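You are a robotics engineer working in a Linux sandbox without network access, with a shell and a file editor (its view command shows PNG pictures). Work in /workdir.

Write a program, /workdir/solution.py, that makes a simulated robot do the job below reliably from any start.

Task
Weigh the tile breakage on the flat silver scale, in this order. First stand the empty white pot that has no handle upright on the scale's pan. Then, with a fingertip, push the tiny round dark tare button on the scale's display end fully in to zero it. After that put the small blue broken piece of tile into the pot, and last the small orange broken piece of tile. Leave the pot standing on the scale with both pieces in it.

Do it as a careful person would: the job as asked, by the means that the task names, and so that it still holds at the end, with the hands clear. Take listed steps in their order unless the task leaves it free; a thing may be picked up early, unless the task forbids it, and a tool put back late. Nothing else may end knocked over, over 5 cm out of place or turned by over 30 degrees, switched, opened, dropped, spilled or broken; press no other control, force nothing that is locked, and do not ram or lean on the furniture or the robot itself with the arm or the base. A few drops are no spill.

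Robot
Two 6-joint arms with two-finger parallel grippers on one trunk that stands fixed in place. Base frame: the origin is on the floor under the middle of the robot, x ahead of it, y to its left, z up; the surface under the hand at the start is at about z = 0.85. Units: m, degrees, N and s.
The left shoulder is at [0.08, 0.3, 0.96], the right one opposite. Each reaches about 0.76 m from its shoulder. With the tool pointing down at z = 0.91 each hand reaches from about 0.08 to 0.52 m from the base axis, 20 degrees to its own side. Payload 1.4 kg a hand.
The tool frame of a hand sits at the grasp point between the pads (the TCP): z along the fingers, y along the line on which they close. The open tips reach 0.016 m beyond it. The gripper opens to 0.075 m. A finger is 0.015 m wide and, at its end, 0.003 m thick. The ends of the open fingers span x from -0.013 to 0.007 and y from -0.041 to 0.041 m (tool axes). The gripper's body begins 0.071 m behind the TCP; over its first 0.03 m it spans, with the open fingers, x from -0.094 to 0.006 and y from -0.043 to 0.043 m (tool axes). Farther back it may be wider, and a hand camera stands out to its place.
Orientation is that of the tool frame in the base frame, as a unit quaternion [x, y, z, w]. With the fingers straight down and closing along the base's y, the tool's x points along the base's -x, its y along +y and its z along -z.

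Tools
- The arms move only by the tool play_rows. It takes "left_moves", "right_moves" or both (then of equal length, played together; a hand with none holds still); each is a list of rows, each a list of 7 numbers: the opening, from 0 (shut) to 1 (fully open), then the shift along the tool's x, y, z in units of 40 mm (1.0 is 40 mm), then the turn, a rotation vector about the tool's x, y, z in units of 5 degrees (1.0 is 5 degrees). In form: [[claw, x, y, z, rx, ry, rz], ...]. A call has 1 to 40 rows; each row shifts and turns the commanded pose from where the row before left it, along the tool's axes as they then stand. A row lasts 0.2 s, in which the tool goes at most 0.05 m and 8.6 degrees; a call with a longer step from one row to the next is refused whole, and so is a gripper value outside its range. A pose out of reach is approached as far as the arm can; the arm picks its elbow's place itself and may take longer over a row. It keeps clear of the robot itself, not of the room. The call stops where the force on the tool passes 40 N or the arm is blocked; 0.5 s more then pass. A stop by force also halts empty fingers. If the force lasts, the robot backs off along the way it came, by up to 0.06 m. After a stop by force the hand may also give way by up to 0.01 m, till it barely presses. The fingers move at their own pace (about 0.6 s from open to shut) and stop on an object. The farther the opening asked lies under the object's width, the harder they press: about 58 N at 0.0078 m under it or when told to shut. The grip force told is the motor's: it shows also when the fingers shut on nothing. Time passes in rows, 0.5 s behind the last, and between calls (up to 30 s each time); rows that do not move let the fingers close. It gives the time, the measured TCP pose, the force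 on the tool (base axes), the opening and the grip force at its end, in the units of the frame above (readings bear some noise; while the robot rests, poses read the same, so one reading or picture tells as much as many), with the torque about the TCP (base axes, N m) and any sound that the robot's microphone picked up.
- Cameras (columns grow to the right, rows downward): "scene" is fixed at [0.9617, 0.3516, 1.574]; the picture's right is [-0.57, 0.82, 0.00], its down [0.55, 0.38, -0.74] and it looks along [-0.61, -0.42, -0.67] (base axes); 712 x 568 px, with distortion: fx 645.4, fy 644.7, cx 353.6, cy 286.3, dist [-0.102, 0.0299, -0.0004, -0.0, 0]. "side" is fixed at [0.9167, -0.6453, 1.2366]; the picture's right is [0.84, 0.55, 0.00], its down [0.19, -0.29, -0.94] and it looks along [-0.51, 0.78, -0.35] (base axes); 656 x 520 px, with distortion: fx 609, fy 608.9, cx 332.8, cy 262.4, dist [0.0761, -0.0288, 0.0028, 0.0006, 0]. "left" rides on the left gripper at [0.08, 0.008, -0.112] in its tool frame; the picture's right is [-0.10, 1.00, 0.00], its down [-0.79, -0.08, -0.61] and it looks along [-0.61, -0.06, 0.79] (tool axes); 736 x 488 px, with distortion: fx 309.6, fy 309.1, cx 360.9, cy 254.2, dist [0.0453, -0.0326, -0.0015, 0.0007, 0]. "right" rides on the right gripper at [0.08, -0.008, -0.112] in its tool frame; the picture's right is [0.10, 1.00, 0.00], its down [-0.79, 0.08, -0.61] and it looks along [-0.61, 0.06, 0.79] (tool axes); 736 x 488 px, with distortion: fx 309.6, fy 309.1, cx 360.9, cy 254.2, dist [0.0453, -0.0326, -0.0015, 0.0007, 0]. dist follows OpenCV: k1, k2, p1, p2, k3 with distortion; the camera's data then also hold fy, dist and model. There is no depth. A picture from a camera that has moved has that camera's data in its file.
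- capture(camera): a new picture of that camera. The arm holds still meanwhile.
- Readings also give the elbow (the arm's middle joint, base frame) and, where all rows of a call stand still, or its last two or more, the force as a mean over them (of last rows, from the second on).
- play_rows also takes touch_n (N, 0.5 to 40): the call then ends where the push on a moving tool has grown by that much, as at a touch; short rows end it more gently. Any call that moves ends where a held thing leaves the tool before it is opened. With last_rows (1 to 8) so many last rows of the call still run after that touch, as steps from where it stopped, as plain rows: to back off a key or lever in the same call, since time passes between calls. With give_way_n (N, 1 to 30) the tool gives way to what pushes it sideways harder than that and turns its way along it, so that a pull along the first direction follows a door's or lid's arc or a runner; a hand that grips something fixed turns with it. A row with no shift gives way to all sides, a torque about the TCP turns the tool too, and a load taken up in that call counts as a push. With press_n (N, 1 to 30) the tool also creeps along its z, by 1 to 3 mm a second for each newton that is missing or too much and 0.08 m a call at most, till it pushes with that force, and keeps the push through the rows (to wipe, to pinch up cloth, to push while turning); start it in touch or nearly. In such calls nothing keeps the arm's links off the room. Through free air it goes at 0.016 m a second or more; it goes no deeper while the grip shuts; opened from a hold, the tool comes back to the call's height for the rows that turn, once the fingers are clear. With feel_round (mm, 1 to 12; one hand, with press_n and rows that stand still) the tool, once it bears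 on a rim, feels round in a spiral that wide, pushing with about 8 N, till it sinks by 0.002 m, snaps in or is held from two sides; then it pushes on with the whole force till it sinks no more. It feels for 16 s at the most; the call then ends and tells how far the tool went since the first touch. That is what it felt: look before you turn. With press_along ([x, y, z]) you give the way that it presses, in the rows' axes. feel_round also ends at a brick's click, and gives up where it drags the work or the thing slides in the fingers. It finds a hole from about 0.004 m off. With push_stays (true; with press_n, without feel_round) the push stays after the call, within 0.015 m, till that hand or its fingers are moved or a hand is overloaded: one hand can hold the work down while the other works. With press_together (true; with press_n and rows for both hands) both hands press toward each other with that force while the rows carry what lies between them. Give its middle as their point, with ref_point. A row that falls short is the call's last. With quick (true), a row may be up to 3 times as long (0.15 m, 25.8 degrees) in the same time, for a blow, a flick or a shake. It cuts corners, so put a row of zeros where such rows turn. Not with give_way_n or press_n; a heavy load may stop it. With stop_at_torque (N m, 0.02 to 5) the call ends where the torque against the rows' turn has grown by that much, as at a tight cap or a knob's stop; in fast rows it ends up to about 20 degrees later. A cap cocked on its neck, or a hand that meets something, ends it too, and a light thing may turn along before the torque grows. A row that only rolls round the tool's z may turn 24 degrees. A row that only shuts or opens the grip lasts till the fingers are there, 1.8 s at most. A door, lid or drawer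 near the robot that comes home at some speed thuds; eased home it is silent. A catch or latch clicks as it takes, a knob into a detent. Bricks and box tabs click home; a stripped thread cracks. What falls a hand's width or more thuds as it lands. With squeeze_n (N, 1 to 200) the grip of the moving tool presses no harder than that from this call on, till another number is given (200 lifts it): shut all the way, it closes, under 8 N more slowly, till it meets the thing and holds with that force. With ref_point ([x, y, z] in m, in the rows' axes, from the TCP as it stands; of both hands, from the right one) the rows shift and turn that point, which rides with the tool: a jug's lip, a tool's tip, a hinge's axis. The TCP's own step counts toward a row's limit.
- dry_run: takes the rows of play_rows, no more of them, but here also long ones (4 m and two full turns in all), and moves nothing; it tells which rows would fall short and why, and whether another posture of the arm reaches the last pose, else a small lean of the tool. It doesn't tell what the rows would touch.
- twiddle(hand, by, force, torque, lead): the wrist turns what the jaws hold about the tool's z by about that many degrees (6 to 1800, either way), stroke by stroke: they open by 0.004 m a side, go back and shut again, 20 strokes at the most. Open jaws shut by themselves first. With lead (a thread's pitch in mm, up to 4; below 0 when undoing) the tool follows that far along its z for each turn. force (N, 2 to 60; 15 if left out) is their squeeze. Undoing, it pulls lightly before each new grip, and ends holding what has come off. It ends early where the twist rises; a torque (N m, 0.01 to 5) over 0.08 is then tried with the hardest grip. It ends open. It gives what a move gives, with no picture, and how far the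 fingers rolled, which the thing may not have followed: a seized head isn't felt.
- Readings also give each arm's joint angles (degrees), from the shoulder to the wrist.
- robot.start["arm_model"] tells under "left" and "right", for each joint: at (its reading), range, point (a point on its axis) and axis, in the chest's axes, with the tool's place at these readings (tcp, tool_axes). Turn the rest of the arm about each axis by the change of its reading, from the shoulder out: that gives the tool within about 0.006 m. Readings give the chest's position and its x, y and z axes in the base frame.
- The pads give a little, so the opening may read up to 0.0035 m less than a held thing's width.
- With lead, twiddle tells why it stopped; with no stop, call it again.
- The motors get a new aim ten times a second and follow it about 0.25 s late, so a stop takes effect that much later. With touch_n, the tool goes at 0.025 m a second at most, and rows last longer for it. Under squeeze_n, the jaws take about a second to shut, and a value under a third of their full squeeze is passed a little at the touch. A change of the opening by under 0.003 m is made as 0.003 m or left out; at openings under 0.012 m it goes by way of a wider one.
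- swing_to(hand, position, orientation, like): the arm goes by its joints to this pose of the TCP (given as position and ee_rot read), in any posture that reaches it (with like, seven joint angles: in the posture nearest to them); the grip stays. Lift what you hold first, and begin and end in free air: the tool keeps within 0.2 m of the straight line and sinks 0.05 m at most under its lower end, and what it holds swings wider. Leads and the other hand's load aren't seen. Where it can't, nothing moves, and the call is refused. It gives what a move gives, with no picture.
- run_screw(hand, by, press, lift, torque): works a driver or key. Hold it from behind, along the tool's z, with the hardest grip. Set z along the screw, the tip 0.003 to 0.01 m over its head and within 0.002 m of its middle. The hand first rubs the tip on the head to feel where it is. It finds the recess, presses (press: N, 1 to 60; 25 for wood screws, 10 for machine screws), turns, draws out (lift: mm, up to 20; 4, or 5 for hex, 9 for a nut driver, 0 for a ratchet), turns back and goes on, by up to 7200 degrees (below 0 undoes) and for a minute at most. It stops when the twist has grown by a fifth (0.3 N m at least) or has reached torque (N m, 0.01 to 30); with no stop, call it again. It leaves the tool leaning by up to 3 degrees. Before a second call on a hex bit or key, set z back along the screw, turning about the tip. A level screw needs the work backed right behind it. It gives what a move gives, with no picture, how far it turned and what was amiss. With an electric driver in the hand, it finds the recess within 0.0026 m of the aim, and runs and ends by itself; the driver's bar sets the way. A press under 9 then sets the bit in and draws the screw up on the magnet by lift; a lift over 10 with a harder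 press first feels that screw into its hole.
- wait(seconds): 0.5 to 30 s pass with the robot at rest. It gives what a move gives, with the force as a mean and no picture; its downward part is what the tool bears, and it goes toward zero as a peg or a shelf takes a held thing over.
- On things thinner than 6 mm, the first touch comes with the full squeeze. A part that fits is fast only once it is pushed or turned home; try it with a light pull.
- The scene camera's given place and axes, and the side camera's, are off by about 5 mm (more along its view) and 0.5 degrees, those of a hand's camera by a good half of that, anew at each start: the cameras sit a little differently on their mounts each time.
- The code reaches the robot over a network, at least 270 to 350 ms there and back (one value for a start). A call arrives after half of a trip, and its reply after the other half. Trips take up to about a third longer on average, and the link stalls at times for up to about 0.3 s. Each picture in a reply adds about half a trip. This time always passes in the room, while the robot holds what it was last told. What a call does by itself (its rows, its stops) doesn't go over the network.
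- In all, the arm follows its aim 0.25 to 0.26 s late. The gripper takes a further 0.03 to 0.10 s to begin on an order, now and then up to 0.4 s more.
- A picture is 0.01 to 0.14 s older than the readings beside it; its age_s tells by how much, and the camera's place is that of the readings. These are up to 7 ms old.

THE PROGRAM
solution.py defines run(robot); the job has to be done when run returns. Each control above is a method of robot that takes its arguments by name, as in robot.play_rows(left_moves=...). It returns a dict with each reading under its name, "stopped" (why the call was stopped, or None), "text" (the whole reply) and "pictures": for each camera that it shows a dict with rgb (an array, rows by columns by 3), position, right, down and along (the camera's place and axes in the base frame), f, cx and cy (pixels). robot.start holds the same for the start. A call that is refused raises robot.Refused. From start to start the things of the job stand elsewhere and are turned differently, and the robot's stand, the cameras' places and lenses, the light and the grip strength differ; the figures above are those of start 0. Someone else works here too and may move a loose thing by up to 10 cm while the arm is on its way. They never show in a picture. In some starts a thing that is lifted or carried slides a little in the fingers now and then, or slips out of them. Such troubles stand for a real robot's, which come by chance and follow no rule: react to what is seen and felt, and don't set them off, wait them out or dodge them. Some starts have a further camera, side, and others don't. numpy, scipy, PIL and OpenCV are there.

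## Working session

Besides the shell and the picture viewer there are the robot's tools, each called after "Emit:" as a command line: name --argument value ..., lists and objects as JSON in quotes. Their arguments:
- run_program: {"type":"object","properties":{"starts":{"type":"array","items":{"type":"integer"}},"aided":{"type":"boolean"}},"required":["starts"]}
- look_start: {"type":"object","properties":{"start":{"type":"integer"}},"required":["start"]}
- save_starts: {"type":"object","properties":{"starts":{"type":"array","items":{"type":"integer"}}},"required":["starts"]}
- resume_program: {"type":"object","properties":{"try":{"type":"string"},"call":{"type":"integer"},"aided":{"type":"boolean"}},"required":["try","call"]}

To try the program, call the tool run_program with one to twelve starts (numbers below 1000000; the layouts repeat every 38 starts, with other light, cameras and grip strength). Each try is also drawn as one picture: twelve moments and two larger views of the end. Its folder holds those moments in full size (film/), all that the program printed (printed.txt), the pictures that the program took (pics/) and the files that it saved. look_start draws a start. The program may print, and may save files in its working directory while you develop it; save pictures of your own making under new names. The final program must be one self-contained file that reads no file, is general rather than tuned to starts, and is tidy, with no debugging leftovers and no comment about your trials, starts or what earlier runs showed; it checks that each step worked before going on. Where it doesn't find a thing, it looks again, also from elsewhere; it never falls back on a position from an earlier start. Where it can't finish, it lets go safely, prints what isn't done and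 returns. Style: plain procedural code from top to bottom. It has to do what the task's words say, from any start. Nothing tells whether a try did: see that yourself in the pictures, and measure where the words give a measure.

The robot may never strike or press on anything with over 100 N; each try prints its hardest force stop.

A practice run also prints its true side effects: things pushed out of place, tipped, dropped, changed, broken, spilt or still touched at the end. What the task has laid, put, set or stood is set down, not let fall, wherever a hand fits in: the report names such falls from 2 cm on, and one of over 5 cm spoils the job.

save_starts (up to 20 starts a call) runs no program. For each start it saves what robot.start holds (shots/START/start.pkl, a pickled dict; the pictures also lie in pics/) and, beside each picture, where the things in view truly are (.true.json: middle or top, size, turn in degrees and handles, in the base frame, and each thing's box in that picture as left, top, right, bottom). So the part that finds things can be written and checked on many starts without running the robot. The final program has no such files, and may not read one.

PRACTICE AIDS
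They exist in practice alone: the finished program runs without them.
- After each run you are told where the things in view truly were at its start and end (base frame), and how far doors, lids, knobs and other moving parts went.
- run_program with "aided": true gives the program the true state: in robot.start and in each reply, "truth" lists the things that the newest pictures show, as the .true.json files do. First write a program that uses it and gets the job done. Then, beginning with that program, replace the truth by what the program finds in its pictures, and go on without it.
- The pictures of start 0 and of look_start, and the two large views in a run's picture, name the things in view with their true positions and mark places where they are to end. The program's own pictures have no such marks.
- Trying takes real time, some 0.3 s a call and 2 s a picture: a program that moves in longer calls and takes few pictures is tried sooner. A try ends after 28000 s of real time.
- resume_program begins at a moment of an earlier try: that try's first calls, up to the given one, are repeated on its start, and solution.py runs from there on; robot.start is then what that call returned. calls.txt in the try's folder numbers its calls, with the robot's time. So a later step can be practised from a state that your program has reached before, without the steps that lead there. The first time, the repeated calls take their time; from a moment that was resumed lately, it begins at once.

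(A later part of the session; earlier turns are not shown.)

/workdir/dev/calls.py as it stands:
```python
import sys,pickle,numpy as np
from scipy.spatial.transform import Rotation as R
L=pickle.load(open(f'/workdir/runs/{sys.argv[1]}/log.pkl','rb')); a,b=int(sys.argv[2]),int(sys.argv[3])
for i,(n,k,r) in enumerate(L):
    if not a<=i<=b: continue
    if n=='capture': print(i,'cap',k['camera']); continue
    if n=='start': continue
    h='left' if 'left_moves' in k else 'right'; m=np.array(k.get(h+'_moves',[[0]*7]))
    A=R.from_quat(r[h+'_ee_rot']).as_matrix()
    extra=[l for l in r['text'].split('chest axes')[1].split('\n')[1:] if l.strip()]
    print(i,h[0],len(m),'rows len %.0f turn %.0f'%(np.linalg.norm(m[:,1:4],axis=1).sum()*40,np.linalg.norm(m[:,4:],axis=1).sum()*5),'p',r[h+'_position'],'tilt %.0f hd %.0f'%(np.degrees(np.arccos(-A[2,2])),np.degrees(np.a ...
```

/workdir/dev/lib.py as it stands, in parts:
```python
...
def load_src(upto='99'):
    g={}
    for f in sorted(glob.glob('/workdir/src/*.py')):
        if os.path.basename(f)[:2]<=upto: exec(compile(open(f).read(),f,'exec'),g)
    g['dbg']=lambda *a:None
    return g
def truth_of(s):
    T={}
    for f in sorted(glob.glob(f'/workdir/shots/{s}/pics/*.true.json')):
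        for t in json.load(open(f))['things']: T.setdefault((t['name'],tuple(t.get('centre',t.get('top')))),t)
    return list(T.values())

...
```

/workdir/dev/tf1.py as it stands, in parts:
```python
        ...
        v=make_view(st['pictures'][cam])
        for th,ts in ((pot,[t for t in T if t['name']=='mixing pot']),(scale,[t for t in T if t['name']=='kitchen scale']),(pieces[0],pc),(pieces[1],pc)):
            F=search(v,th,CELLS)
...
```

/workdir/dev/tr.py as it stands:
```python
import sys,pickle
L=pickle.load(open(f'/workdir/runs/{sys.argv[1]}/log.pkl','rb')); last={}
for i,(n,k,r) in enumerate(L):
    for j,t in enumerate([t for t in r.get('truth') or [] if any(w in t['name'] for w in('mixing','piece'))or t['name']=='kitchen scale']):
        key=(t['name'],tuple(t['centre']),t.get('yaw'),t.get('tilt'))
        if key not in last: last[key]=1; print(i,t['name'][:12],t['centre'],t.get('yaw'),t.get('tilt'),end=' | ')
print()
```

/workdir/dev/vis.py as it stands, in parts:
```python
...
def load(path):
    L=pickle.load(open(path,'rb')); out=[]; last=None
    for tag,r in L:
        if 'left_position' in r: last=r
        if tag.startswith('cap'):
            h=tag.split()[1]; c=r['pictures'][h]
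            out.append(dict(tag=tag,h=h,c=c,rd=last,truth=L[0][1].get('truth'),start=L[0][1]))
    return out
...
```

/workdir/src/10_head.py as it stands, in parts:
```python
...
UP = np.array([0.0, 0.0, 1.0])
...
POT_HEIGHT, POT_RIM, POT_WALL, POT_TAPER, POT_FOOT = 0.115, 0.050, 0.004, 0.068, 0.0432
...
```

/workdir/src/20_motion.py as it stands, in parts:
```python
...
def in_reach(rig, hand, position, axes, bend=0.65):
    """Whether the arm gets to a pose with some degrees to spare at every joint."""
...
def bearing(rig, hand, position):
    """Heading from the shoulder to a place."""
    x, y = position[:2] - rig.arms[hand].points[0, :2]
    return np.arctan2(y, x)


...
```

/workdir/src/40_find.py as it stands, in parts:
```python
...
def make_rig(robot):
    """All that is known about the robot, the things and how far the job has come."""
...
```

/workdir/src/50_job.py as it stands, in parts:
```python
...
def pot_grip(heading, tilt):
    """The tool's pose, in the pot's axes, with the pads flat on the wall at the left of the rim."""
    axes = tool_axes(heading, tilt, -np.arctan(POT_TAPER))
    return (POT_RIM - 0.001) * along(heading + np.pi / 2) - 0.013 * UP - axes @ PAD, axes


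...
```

```bash
cd /workdir; python3 dev/calls.py 011_start34 20 62 | cut -c1-175
```

```text
20 cap left
21 l 5 rows len 37 turn 2 p [0.5138, 0.3132, 0.9662] tilt 36 hd -12 gap 0.04 F [-4.0, -1.2, -0.9] q [-5, 19, 0, 90, 38, 77, -12]
22 l 2 rows len 15 turn 0 p [0.5141, 0.3125, 0.9541] tilt 36 hd -12 gap 0.04 F [0.4, -0.5, 2.0] q [-5, 19, 0, 92, 35, 77, -12]
23 l 1 rows len 8 turn 0 p [0.5135, 0.3118, 0.9447] tilt 36 hd -12 gap 0.04 F [0.3, 0.1, 3.3] q [-5, 20, 0, 94, 33, 76, -12]
24 l 3 rows len 0 turn 0 p [0.5142, 0.3117, 0.9446] tilt 36 hd -13 gap 0.0052 F [0.3, -0.1, 1.6] q [-5, 20, 0, 94, 33, 76, -12]
25 l 5 rows len 43 turn 0 p [0.5108, 0.3117, 0.9752] tilt 34 hd -12 gap 0.0052 F [-3.1, -1.4, -2.2] q [-5, 20, 0, 86, 43, 76, -12]
26 l 2 rows len 13 turn 2 p [0.5129, 0.3108, 0.9819] tilt 35 hd -13 gap 0.0052 F [2.6, 1.4, -1.5] q [-5, 20, 0, 85, 43, 76, -12]
27 l 14 rows len 269 turn 26 p [0.5795, 0.067, 0.9827] tilt 35 hd -37 gap 0.0048 F [6.8, -2.2, -1.2] q [21, 59, 0, 20, 68, 78, -10]
28 cap right
29 l 4 rows len 26 turn 0 p [0.5726, 0.0597, 0.9891] tilt 40 hd -38 gap 0.0048 F [-3.2, 1.8, -0.4] q [22, 44, 0, 48, 50, 78, -10]
30 l 4 rows len 25 turn 5 p [0.5638, 0.0637, 0.9713] tilt 36 hd -37 gap 0.0048 F [-11.8, 6.4, -1.8] q [22, 47, 0, 45, 54, 79, -9]
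31 l 2 rows len 13 turn 0 p [0.5659, 0.0608, 0.9692] tilt 36 hd -37 gap 0.0048 F [-5.5, 3.8, 3.2] q [23, 47, 0, 46, 53, 79, -9]
32 l 2 rows len 12 turn 1 p [0.5695, 0.0577, 0.968] tilt 38 hd -37 gap 0.0048 F [3.6, -0.8, 9.3] q [23, 46, 0, 48, 50, 78, -9]
33 cap right
34 l 2 rows len 20 turn 0 p [0.5706, 0.0569, 0.9692] tilt 37 hd -37 gap 0.0048 F [-9.2, 5.0, -1.9] q [23, 48, 0, 44, 53, 78, -9]
35 l 2 rows len 18 turn 1 p [0.5612, 0.0579, 0.9728] tilt 34 hd -37 gap 0.0048 F [-6.4, 3.4, -2.8] q [23, 50, 0, 39, 59, 78, -9]
36 l 2 rows len 17 turn 4 p [0.5629, 0.0588, 0.9725] tilt 35 hd -37 gap 0.0048 F [-5.4, 2.1, -3.2] q [23, 49, 0, 40, 58, 78, -9]
37 l 2 rows len 17 turn 3 p [0.5678, 0.0573, 0.9818] tilt 37 hd -37 gap 0.0048 F [11.4, -4.5, 1.9] q [23, 49, 0, 40, 57, 78, -9]
38 l 14 rows len 260 turn 24 p [0.5143, 0.3112, 0.9961] tilt 37 hd -12 gap 0.0048 F [5.8, -0.7, -1.2] q [-5, 18, 0, 85, 42, 77, -12]
39 l 5 rows len 34 turn 1 p [0.5105, 0.3107, 0.9704] tilt 36 hd -13 gap 0.0048 F [-0.8, -0.2, 0.1] q [-5, 18, 0, 90, 38, 76, -13]
40 l 3 rows len 19 turn 1 p [0.5139, 0.3117, 0.9525] tilt 36 hd -13 gap 0.0048 F [0.3, -0.4, 2.3] q [-5, 19, 0, 92, 34, 76, -12]
41 l 1 rows len 8 turn 0 p [0.5171, 0.3106, 0.9492] tilt 37 hd -13 gap 0.0048 F [2.2, 1.2, 1.4] q [-5, 20, 0, 93, 33, 76, -12]
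42 l 1 rows len 6 turn 1 p [0.5189, 0.3112, 0.9484] tilt 37 hd -13 gap 0.0048 F [1.5, 0.3, 4.1] q [-5, 20, 0, 93, 32, 76, -12]
43 l 3 rows len 0 turn 0 p [0.518, 0.3119, 0.946] tilt 37 hd -13 gap 0.0248 F [0.0, -0.3, 2.0] q [-5, 20, 0, 94, 32, 76, -12]
44 l 3 rows len 40 turn 0 p [0.5136, 0.3119, 0.972] tilt 35 hd -12 gap 0.0248 F [0.9, -0.5, -4.0] q [-5, 20, 0, 87, 41, 76, -12]
45 l 4 rows len 78 turn 2 p [0.5186, 0.3127, 1.0577] tilt 37 hd -12 gap 0.0248 F [-8.6, -0.2, -5.2] q [-5, 21, 0, 67, 57, 76, -12]
46 l 3 rows len 0 turn 0 p [0.5182, 0.3127, 1.058] tilt 37 hd -12 gap 0.0748 F [-1.7, -0.4, -0.5] q [-5, 21, 0, 67, 58, 76, -12]
47 l 12 rows len 275 turn 51 p [0.2809, 0.4458, 1.0487] tilt 15 hd 34 gap 0.0748 F [-2.0, -2.4, -2.8] q [-34, -4, 0, 92, 77, 90, 1]
48 cap right
49 l 8 rows len 198 turn 39 p [0.3742, 0.2761, 1.049] tilt 19 hd -4 gap 0.0748 F [-3.3, 0.8, -0.1] q [4, 3, 0, 86, 72, 90, 0]
50 cap left
51 l 3 rows len 0 turn 0 p [0.3775, 0.2769, 1.0498] tilt 20 hd -5 gap 0.04 F [0.1, 0.4, -0.7] q [4, 3, 0, 85, 72, 90, 0]
52 l 6 rows len 136 turn 16 p [0.5059, 0.3075, 1.0496] tilt 34 hd -10 gap 0.04 F [-6.9, -0.9, -4.7] q [-4, 20, 0, 69, 59, 79, -10]
53 l 1 rows len 19 turn 1 p [0.514, 0.3081, 1.0331] tilt 35 hd -10 gap 0.04 F [-2.1, -1.7, -0.3] q [-4, 20, 0, 73, 53, 79, -10]
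54 cap left
55 l 3 rows len 23 turn 2 p [0.5133, 0.3125, 1.0136] tilt 35 hd -11 gap 0.04 F [-0.1, -1.4, 1.4] q [-5, 20, 0, 78, 50, 77, -11]
56 l 2 rows len 11 turn 0 p [0.5125, 0.3123, 1.0019] tilt 35 hd -12 gap 0.04 F [1.3, 0.1, 2.1] q [-5, 20, 0, 80, 48, 77, -12]
57 cap left
58 l 5 rows len 37 turn 2 p [0.5161, 0.3135, 0.9669] tilt 36 hd -14 gap 0.04 F [2.0, -1.3, 1.6] q [-6, 20, 0, 89, 38, 76, -14]
59 l 2 rows len 16 turn 0 p [0.5156, 0.3134, 0.9519] tilt 36 hd -14 gap 0.04 F [0.0, -0.7, 1.6] q [-6, 20, 0, 92, 35, 75, -14]
60 l 1 rows len 6 turn 0 p [0.5147, 0.313, 0.9466] tilt 36 hd -14 gap 0.04 F [0.2, -0.4, 1.3] q [-6, 20, 0, 93, 34, 75, -14]
61 l 3 rows len 0 turn 0 p [0.5146, 0.3128, 0.9454] tilt 36 hd -14 gap 0.0044 F [-1.8, -0.8, 0.8] q [-6, 20, 0, 93, 34, 75, -14]
62 l 5 rows len 43 turn 0 p [0.512, 0.3135, 0.9759] tilt 34 hd -14 gap 0.0044 F [-0.5, 0.3, -3.1] q [-6, 20, 0, 85, 43, 76, -14]
```

```bash
cd /workdir; cat > dev/cmd.py <<'E'
"""cmd.py run hand a b: integrated command against the reading"""
import sys,pickle,numpy as np
from scipy.spatial.transform import Rotation as R
L=pickle.load(open(f'/workdir/runs/{sys.argv[1]}/log.pkl','rb')); h=sys.argv[2]; a,b=int(sys.argv[3]),int(sys.argv[4])
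P=np.array(L[0][2][h+'_position']); A=R.from_quat(L[0][2][h+'_ee_rot']).as_matrix()
for i,(n,k,r) in enumerate(L):
    if h+'_moves' not in k: continue
    P0=P.copy()
    for m in np.array(k[h+'_moves']):
        P=P+A@m[1:4]*0.04; A=A@R.from_rotvec(np.radians(m[4:]*5)).as_matrix()
    p=np.array(r[h+'_position']); M=R.from_quat(r[h+'_ee_rot']).as_matrix()
    extra=[l for l in r['text'].split('\n') if not any(l.startswith(w) for w in('t:','left','right','chest','heard'))and l.strip()]
    if a<=i<=b: print(i,'len %.0f'%(1000*np.linalg.norm(P-P0)),'cmd-read',np.round((P-p)*1000),np.round(np.degrees(R.from_matrix(A@M.T).as_rotvec()),1),'elbow',r[h+'_joint angles'][3],*[e[:200] for e in extra])
    if r['stopped']: P,A=p,M
E
python3 dev/cmd.py 011_start34 left 24 130 | cut -c1-250
```

```text
24 len 0 cmd-read [-0.  1. -5.] [-0.3  0.6 -0.2] elbow 93.6
25 len 43 cmd-read [3. 1. 8.] [-0.1 -1.3 -0.2] elbow 85.7
26 len 13 cmd-read [ 4.  2. 13.] [-0.  -2.4 -0.1] elbow 84.8
27 len 269 cmd-read [  7. -14.  18.] [-1.3 -2.4 -1.4] elbow 19.7
29 len 26 cmd-read [ -1. -13.  -8.] [ 0.7  2.2 -1. ] elbow 47.7
30 len 25 cmd-read [ -1. -15. -14.] [ 0.8  2.4 -1.3] elbow 45.3
31 len 13 cmd-read [ -2. -14. -25.] [ 0.9  3.1 -1.5] elbow 45.7
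32 len 12 cmd-read [ -7. -10. -36.] [ 2.1  5.  -1.5] elbow 48.2
34 len 20 cmd-read [ -9. -10. -17.] [ 1.8  4.3 -1.5] elbow 44.1
35 len 18 cmd-read [ -0. -10.  -3.] [ 0.3  1.2 -1.1] elbow 39.0
36 len 17 cmd-read [  6. -11.  13.] [-0.9 -1.5 -1.1] elbow 40.3
37 len 17 cmd-read [  8. -10.  18.] [-1.1 -2.5 -1.1] elbow 39.6
38 len 260 cmd-read [  8. -10.  10.] [-0.4 -1.3 -1.4] elbow 85.0
39 len 34 cmd-read [12. -9.  1.] [-0.6 -0.7 -1. ] elbow 90.4
40 len 19 cmd-read [12. -9.  1.] [-0.4 -0.5 -0.9] elbow 92.5
41 len 8 cmd-read [ 9. -8. -4.] [-0.2  0.4 -0.6] elbow 93.1
42 len 6 cmd-read [ 4. -7. -8.] [ 0.1  1.7 -0.5] elbow 93.4
43 len 0 cmd-read [ 5. -8. -5.] [-0.1  1.3 -0.7] elbow 93.5
44 len 40 cmd-read [10. -8.  9.] [ 0.1 -0.7 -0.7] elbow 86.7
45 len 78 cmd-read [ 9. -9.  1.] [ 0.  -0.  -0.9] elbow 67.1
46 len 0 cmd-read [ 9. -9.  1.] [ 0.  -0.1 -0.9] elbow 66.6
47 len 275 cmd-read [ 9. -5.  2.] [ 0.2  0.1 -0.9] elbow 91.9
49 len 198 cmd-read [12. -7.  3.] [ 0.7 -0.7 -1.2] elbow 85.5
51 len 0 cmd-read [ 9. -8.  2.] [ 0.2 -0.4 -1.1] elbow 84.9
52 len 136 cmd-read [13. -8.  3.] [-0.  -1.1 -1. ] elbow 68.6
53 len 19 cmd-read [10. -9.  1.] [-0.4 -0.3 -1.1] elbow 73.4
55 len 23 cmd-read [10. -9. -2.] [-0.3 -0.  -1.4] elbow 77.7
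56 len 11 cmd-read [11. -8. -1.] [-0.3 -0.1 -1.1] elbow 80.2
58 len 37 cmd-read [10. -8. -3.] [-0.1  0.1 -1.3] elbow 88.6
59 len 16 cmd-read [ 9. -9. -3.] [-0.   0.2 -1.2] elbow 91.5
60 len 6 cmd-read [10. -9. -3.] [ 0.1  0.2 -1.1] elbow 92.8
61 len 0 cmd-read [10. -9. -2.] [ 0.2  0.1 -1. ] elbow 92.7
62 len 43 cmd-read [12. -9. 10.] [ 0.  -1.5 -1. ] elbow 85.1
63 len 13 cmd-read [ 12. -10.  15.] [-0.2 -2.3 -0.8] elbow 83.7
64 len 273 cmd-read [ 17. -35.  27.] [-1.8 -3.8 -3.3] elbow 18.4
66 len 12 cmd-read [ 13. -33.  26.] [-0.9 -1.6 -3.2] elbow 18.0
67 len 250 cmd-read [ 17. -16.   8.] [ 2.3  2.5 -1.8] elbow 88.0
68 len 44 cmd-read [ 31. -24.  16.] [ 0.1 -1.1 -2.7] elbow 88.6
69 len 20 cmd-read [ 27. -29.  13.] [-0.7 -0.5 -2.9] elbow 91.7
70 len 7 cmd-read [ 24. -31.   9.] [-0.9  0.2 -3. ] elbow 92.1
71 len 6 cmd-read [ 20. -31.   5.] [-1.   1.2 -3.1] elbow 92.4
72 len 0 cmd-read [ 23. -30.   9.] [-0.6  0.4 -2.8] elbow 93.1
73 len 40 cmd-read [ 26. -29.  20.] [-0.4 -0.9 -2.7] elbow 86.2
74 len 76 cmd-read [ 25. -29.  10.] [-0.3  0.4 -2.8] elbow 66.0
75 len 0 cmd-read [ 25. -29.  12.] [-0.1  0.1 -2.7] elbow 65.8
76 len 273 cmd-read [ 29. -15.  14.] [ 0.2  0.1 -2.6] elbow 93.3
78 len 191 cmd-read [ 27. -21.  14.] [ 0.4 -0.6 -2.9] elbow 84.0
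80 len 0 cmd-read [ 27. -21.  13.] [ 0.4 -0.5 -2.7] elbow 84.0
81 len 141 cmd-read [ 29. -25.  13.] [ 0.1 -0.7 -2.9] elbow 65.3
82 len 20 cmd-read [ 25. -28.  10.] [-0.2  0.1 -3. ] elbow 69.9
84 len 23 cmd-read [ 26. -27.   7.] [-0.4  0.2 -3. ] elbow 71.7
85 len 11 cmd-read [ 26. -26.   9.] [-0.5  0.2 -3. ] elbow 74.6
87 len 36 cmd-read [ 26. -25.  17.] [ 0.1 -0.6 -2.2] elbow 86.3
88 len 10 cmd-read [ 24. -26.  14.] [ 0.4 -0.6 -1.9] elbow 88.7
89 len 4 cmd-read [ 26. -27.  18.] [ 0.3 -0.7 -2.3] elbow 90.9
90 len 4 cmd-read [ 28. -27.  20.] [ 0.2 -1.3 -2.5] elbow 90.1
91 len 0 cmd-read [ 27. -27.  20.] [ 0.2 -1.1 -2.7] elbow 90.1
92 len 43 cmd-read [ 28. -27.  26.] [ 0.1 -2.1 -2.7] elbow 81.3
93 len 7 cmd-read [ 28. -27.  25.] [-0.  -2.1 -2.7] elbow 80.7
94 len 272 cmd-read [ 29. -70.  30.] [-1.2 -2.6 -6.5] elbow 21.0
96 len 231 cmd-read [ 48. -58.  26.] [-0.5 -1.2 -6.2] elbow 89.2
97 len 39 cmd-read [ 55. -60.  17.] [-0.4 -1.1 -6.4] elbow 87.7
98 len 19 cmd-read [ 52. -62.  13.] [-0.3 -0.5 -6.6] elbow 87.9
99 len 10 cmd-read [ 51. -63.  11.] [-0.2 -0.2 -6.6] elbow 89.5
100 len 3 cmd-read [ 49. -63.   9.] [-0.1  0.3 -6.5] elbow 89.5
101 len 0 cmd-read [ 49. -63.   9.] [-0.1  0.2 -6.4] elbow 89.5
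102 len 40 cmd-read [ 49. -62.  19.] [-0.  -0.7 -6.3] elbow 82.2
103 len 72 cmd-read [ 49. -62.  14.] [-0.   0.2 -6.3] elbow 63.4
104 len 0 cmd-read [ 49. -62.  13.] [ 0.1  0.1 -6.3] elbow 63.0
105 len 279 cmd-read [ 58. -34.  14.] [ 0.1  0.3 -6. ] elbow 95.4
106 len 29 cmd-read [ 66. -31.  16.] [ 0.7 -0.1 -6.1] elbow 92.4
108 len 206 cmd-read [ 51. -48.  14.] [ 0.  -0.5 -6.4] elbow 79.2
109 len 23 cmd-read [ 45. -47.  16.] [-0.1 -0.7 -6.1] elbow 82.1
111 len 0 cmd-read [ 45. -47.  16.] [ 0.  -0.5 -6.1] elbow 82.3
112 len 135 cmd-read [ 52. -58.  12.] [-0.2  0.  -6.3] elbow 66.1
113 len 26 cmd-read [ 51. -63.   7.] [-0.5  0.7 -6.2] elbow 67.7
115 len 24 cmd-read [ 49. -61.  16.] [ 0.1 -0.3 -6. ] elbow 75.2
116 len 3 cmd-read [ 49. -60.  18.] [ 0.5 -0.7 -6. ] elbow 78.2
117 len 3 cmd-read [ 50. -60.  20.] [ 0.3 -1.  -6.3] elbow 78.2
119 len 35 cmd-read [ 49. -59.  16.] [ 0.1 -0.7 -6.7] elbow 86.8
120 len 17 cmd-read [ 49. -59.  14.] [-0.1 -0.  -6.5] elbow 90.4
121 len 8 cmd-read [ 49. -58.   9.] [-0.1  0.7 -6.1] elbow 90.8
122 len 6 cmd-read [ 49. -58.  11.] [ 0.2  0.4 -5.9] elbow 90.7
123 len 0 cmd-read [ 50. -59.  13.] [ 0.   0.3 -6.1] elbow 91.0
124 len 43 cmd-read [ 53. -59.  24.] [ 0.1 -1.3 -6. ] elbow 82.9
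125 len 11 cmd-read [ 53. -59.  27.] [ 0.3 -2.2 -6.1] elbow 81.7
126 len 273 cmd-read [  44. -120.   25.] [ -0.9  -2.1 -11.4] elbow 15.7
127 len 216 cmd-read [  78. -100.   26.] [ -0.6  -1.1 -11.2] elbow 94.7
128 len 49 cmd-read [  88. -105.   20.] [ -0.5  -1.3 -11.3] elbow 89.9
129 len 19 cmd-read [  88. -109.   18.] [ -0.3  -1.1 -11.3] elbow 89.6
130 len 8 cmd-read [  82. -110.   13.] [ -0.2  -0.2 -11. ] elbow 89.8
```

```bash
cd /workdir; python3 dev/ov.py 011_start34 28 33 65 95; sed -n '9,70p' runs/011_start27/notes.txt | grep -v "^ \|Trace" | cut -c1-120; python3 dev/tr.py 011_start27 | sed 's/mixing pot//g' | cut -c1-1500
```

```text
[10] fit spot scale q 0.85 moved [2.7, 14.3, 18.2] yaw -0.7 lean [2.4, -4.1]
[11] fit spot scale q 0.87 moved [-0.3, -0.3, 0.4] yaw -0.0 lean [2.4, -4.2]
[11] fit spot pot q 0.37 moved [36.6, 24.1, -5.5] yaw 0.2 lean [-1.9, -0.1]
[11] search pot [([0.664, 0.039], 0.42), ([0.473, -0.102], 0.24), ([0.566, -0.075], 0.23)]
[11] pot_is_on_pan False False
[13] fit spot pot q 0.96 moved [-8.1, -9.8, 7.2] yaw -3.4 lean [-3.1, -2.1]
[17] fit spot pot q 0.84 moved [-0.2, 0.1, 6.2] yaw -3.3 lean [-3.1, -2.5]
[22] fit spot pot q 0.82 moved [-0.5, -0.9, -0.6] yaw 2.3 lean [-3.1, -2.5]
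[22] close_in pot tilt 50
[25] set_fingers left 0.0 0.0042
[29] fit spot scale q 0.82 moved [-0.2, 0.4, 0.8] yaw 0.5 lean [3.2, -4.2]
[29] fit stand_pot pot q 0.82 moved [-1.9, 15.8, -9.6] yaw 0.0 lean [0.7, -5.8]
[34] fit spot scale q 0.80 moved [0.2, 0.0, -0.6] yaw -0.0 lean [3.3, -4.0]
[34] fit stand_pot pot q 0.83 moved [-4.1, 14.4, -9.6] yaw 3.5 lean [1.0, -6.6]
[36] fit spot scale q 0.81 moved [-0.2, -0.9, 6.7] yaw -0.2 lean [3.8, -9.0]
[36] fit stand_pot pot q 0.81 moved [-6.9, 12.8, -25.3] yaw -2.5 lean [1.1, -6.6]
[44] fit spot scale q 0.84 moved [-0.6, 0.6, -6.5] yaw -0.0 lean [2.6, -4.6]
[44] fit spot pot q 0.91 moved [1.4, 1.3, -0.5] yaw 0.2 lean [2.3, -3.7]
[44] pot_is_on_pan True [-0.0004, 0.0005, -0.0006]
[44] same_figures False 0.2193 std 0.2713 0.2499
[45] set_fingers right 0.0 0.0
[48] fit spot scale q 0.78 moved [-0.8, -2.5, 9.3] yaw -0.8 lean [2.7, -3.7]
[48] close_in SETBACK the pot is no longer where it was
[53] fit spot scale q 0.81 moved [0.5, 3.1, -12.4] yaw 0.9 lean [3.2, -4.1]
[53] fit spot pot q 0.94 moved [-45.6, 18.8, -0.4] yaw -3.4 lean [2.3, -3.7]
[53] pot_is_on_pan False [-0.0464, 0.017, 0.0019]
[55] fit spot pot q 0.91 moved [-1.1, -10.5, -0.7] yaw 0.0 lean [-3.9, -1.6]
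[58] fit spot pot q 0.83 moved [0.4, 0.5, 6.1] yaw -4.3 lean [-3.9, -1.5]
[61] fit spot pot q 0.84 moved [-0.1, 0.2, -0.2] yaw -2.2 lean [-3.9, -1.4]
[61] close_in pot tilt 50
[65] set_fingers left 0.0 0.0045
[68] fit spot scale q 0.80 moved [-0.3, 0.8, 0.3] yaw 0.2 lean [3.6, -4.1]
[68] fit stand_pot pot q 0.84 moved [-4.7, 17.1, -5.5] yaw -1.2 lean [0.6, -3.4]
[73] fit spot scale q 0.80 moved [0.2, 0.1, -0.2] yaw -0.1 lean [3.6, -4.1]
[73] fit stand_pot pot q 0.88 moved [-6.5, 18.4, -7.9] yaw 1.3 lean [0.1, -4.6]
[75] fit spot scale q 0.81 moved [0.1, 0.4, 5.0] yaw 0.2 lean [4.5, -8.0]
[75] fit stand_pot pot q 0.81 moved [-6.7, 19.1, -19.3] yaw 1.1 lean [0.5, -4.2]
[83] fit spot scale q 0.82 moved [1.1, -0.0, -6.5] yaw -0.3 lean [3.1, -4.9]
[83] fit spot pot q 0.90 moved [2.9, 2.4, 1.2] yaw -0.9 lean [2.4, -3.8]
[83] pot_is_on_pan True [0.0008, 0.001, 0.0009]
[83] same_figures False 0.2235 std 0.2682 0.2499
[84] set_fingers right 0.0 0.0
[87] fit spot scale q 0.81 moved [-2.2, -3.4, 11.6] yaw -0.9 lean [2.7, -3.6]
[89] fit spot scale q 0.80 moved [-0.7, -0.6, -2.8] yaw -0.0 lean [2.7, -3.7]
[92] fit spot scale q 0.76 moved [-1.9, -1.1, -2.3] yaw -0.2 lean [2.6, -3.8]
TypeError: <lambda>() got an unexpected keyword argument 'watch'

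0  [0.529, 0.113, 0.908] 6.0 0 | 0 broken tile  [0.44, -0.292, 0.859] -164.0 0 | 0 broken tile  [0.554, -0.353, 0.859] -144.0 0 | 0 kitchen scal [0.54, -0.05, 0.859] -90.0 0 | 25  [0.524, 0.117, 0.908] -2.0 1 | 26  [0.518, 0.119, 0.934] -2.0 2 | 27  [0.523, 0.119, 0.944] -2.0 0 | 28  [0.562, -0.031, 0.963] -15.0 3 | 30  [0.557, -0.046, 0.945] -15.0 3 | 31  [0.558, -0.045, 0.93] -15.0 2 | 32  [0.559, -0.045, 0.93] -14.0 2 | 33  [0.559, -0.046, 0.939] -15.0 3 | 35  [0.558, -0.046, 0.928] -15.0 3 | 38  [0.56, -0.047, 0.926] -15.0 0 | 47  [0.515, -0.03, 0.926] -15.0 0 | 65  [0.511, -0.023, 0.927] -25.0 2 | 66  [0.51, -0.022, 0.95] -25.0 2 | 67  [0.55, -0.034, 0.949] -24.0 1 | 68  [0.553, -0.035, 0.955] -24.0 2 | 69  [0.564, -0.04, 0.943] -24.0 2 | 70  [0.561, -0.04, 0.931] -24.0 1 | 71  [0.561, -0.042, 0.929] -24.0 1 | 72  [0.563, -0.044, 0.949] -24.0 2 | 74  [0.562, -0.044, 0.927] -24.0 2 | 77  [0.563, -0.045, 0.926] -24.0 0 | 
```

View /workdir/dev/m1.png

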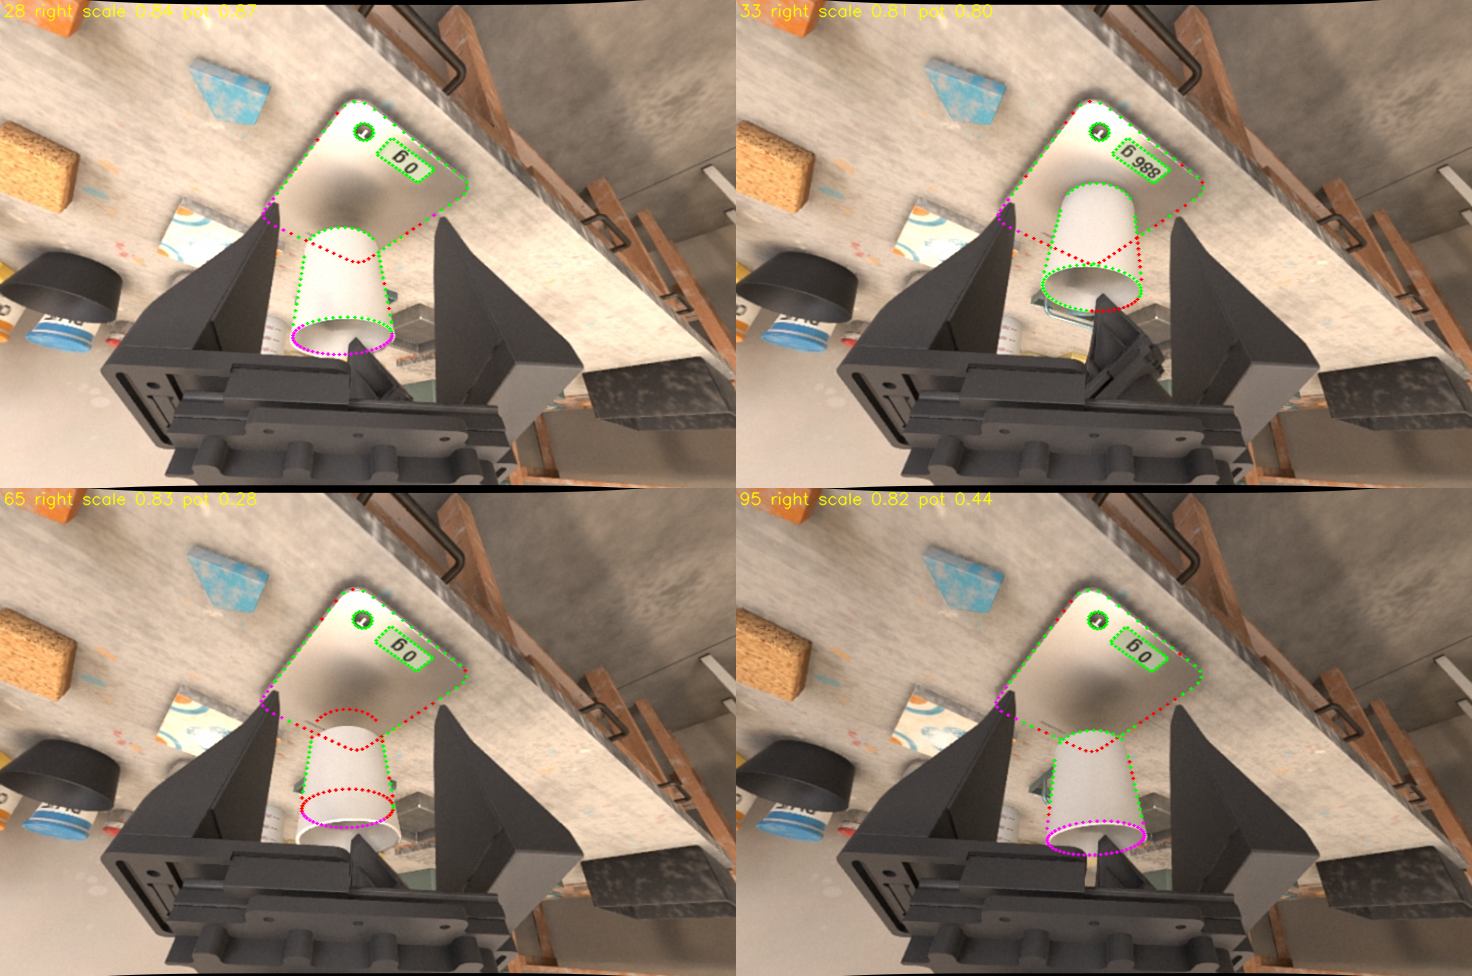

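```bash
cd /workdir; python3 dev/calls.py 011_start27 26 38 | cut -c1-175; for s in 14 26 27; do python3 dev/tr.py 011_start$s | tr '|' '\n' | grep "mixing" | awk '$6=="0.926]" && $8==0' | tr '\n' ' '; echo; done
```

```text
26 l 5 rows len 43 turn 0 p [0.5386, 0.1588, 0.995] tilt 47 hd -26 gap 0.0042 F [-5.5, 2.3, -4.1] q [12, 19, 0, 88, 26, 76, -5]
27 l 2 rows len 17 turn 2 p [0.5419, 0.1587, 1.0064] tilt 49 hd -26 gap 0.0042 F [-1.4, 0.7, -3.4] q [12, 19, 0, 87, 26, 76, -5]
28 l 9 rows len 164 turn 13 p [0.586, 0.0028, 1.0268] tilt 52 hd -39 gap 0.0042 F [-13.8, 6.0, -7.1] q [26, 44, 0, 46, 40, 76, -4]
29 cap right
30 l 3 rows len 23 turn 0 p [0.581, -0.0134, 1.0104] tilt 51 hd -40 gap 0.0042 F [7.4, -2.6, 2.7] q [28, 44, 0, 49, 36, 77, -3]
31 l 1 rows len 7 turn 1 p [0.5828, -0.0128, 0.9959] tilt 51 hd -39 gap 0.0042 F [11.4, -5.3, 3.3] q [28, 44, 0, 52, 34, 78, -3]
32 l 1 rows len 8 turn 1 p [0.583, -0.0123, 0.9965] tilt 51 hd -39 gap 0.0042 F [7.1, -3.5, -0.3] q [28, 44, 0, 53, 33, 78, -3]
33 l 1 rows len 7 turn 1 p [0.582, -0.0126, 1.005] tilt 52 hd -39 gap 0.0042 F [6.2, -3.2, 0.2] q [28, 43, 0, 53, 33, 78, -3]
34 cap right
35 l 2 rows len 11 turn 0 p [0.5822, -0.0116, 0.9943] tilt 52 hd -39 gap 0.0042 F [9.1, -3.8, 1.5] q [28, 43, 0, 56, 30, 78, -3]
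36 cap right
37 l 1 rows len 3 turn 0 p [0.5822, -0.0119, 0.9938] tilt 52 hd -39 gap 0.0042 F [10.3, -5.5, 2.5] q [28, 42, 0, 56, 30, 78, -3]
38 l 3 rows len 0 turn 0 p [0.5826, -0.0132, 0.9958] tilt 53 hd -39 gap 0.0243 F [6.4, -2.5, 1.0] q [28, 42, 0, 56, 29, 77, -3]
 44 mixing pot [0.564, -0.05, 0.926] -36.0 0  
 50 mixing pot [0.563, -0.048, 0.926] 23.0 0  
 38 mixing pot [0.56, -0.047, 0.926] -15.0 0   47 mixing pot [0.515, -0.03, 0.926] -15.0 0   77 mixing pot [0.563, -0.045, 0.926] -24.0 0  
```

```bash
cd /workdir; cat > dev/tilts.py <<'E'
import sys; sys.path.insert(0,'/workdir/dev')
from lib import *
G=load_src(); globals().update(G)
seen=set()
for s in range(38):
    try: st=pickle.load(open(f'/workdir/shots/{s}/start.pkl','rb'))
    except Exception: continue
    T=truth_of(s); pot=[t for t in T if t['name']=='mixing pot'][0]['centre']; sc=[t for t in T if t['name']=='kitchen scale'][0]['centre']
    if tuple(sc) in seen: continue
    seen.add(tuple(sc))
    rig=make_rig(SimpleNamespace(start=st)); place=np.array([sc[0]+0.017,sc[1],0.868+POT_HEIGHT])
    out=[]
    for bend in (0.5,0.65,0.8,0.9):
        r=[]
        for extra in (0,20,35):
            for tilt in range(20,80,2):
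                p,a=pot_grip(bearing(rig,'left',place)+np.radians(extra),np.radians(tilt))
                if in_reach(rig,'left',place+p+0.03*UP,a,bend): break
            r.append(tilt)
        out.append(r)
    print(s,sc[:2],out)
print(np.degrees(rig.arms['left'].limits))
E
python3 dev/tilts.py; python3 dev/ov.py 011_start27 34 36
```

```text
0 [0.54, -0.05] [[46, 42, 42], [46, 44, 44], [50, 46, 46], [50, 48, 48]]
1 [0.49, 0.0] [[32, 28, 26], [34, 30, 28], [36, 32, 30], [38, 34, 32]]
2 [0.49, -0.1] [[44, 40, 40], [46, 42, 42], [48, 44, 44], [50, 46, 46]]
4 [0.54, 0.0] [[40, 36, 36], [42, 38, 38], [44, 40, 40], [46, 42, 42]]
7 [0.54, -0.1] [[52, 48, 48], [54, 50, 50], [56, 52, 54], [58, 54, 56]]
11 [0.49, -0.05] [[38, 34, 32], [40, 36, 34], [42, 38, 38], [42, 40, 40]]
15 [0.59, 0.0] [[48, 46, 46], [50, 46, 48], [52, 48, 50], [54, 50, 52]]
17 [0.59, -0.05] [[54, 50, 52], [56, 52, 54], [58, 54, 56], [60, 56, 58]]
31 [0.59, -0.1] [[60, 56, 58], [62, 58, 60], [64, 60, 64], [66, 62, 66]]
[[-148.  173.]
 [ -88.  118.]
 [   2.  175.]
 [ -88.   88.]
 [   2.  178.]
 [-118.  118.]]
```

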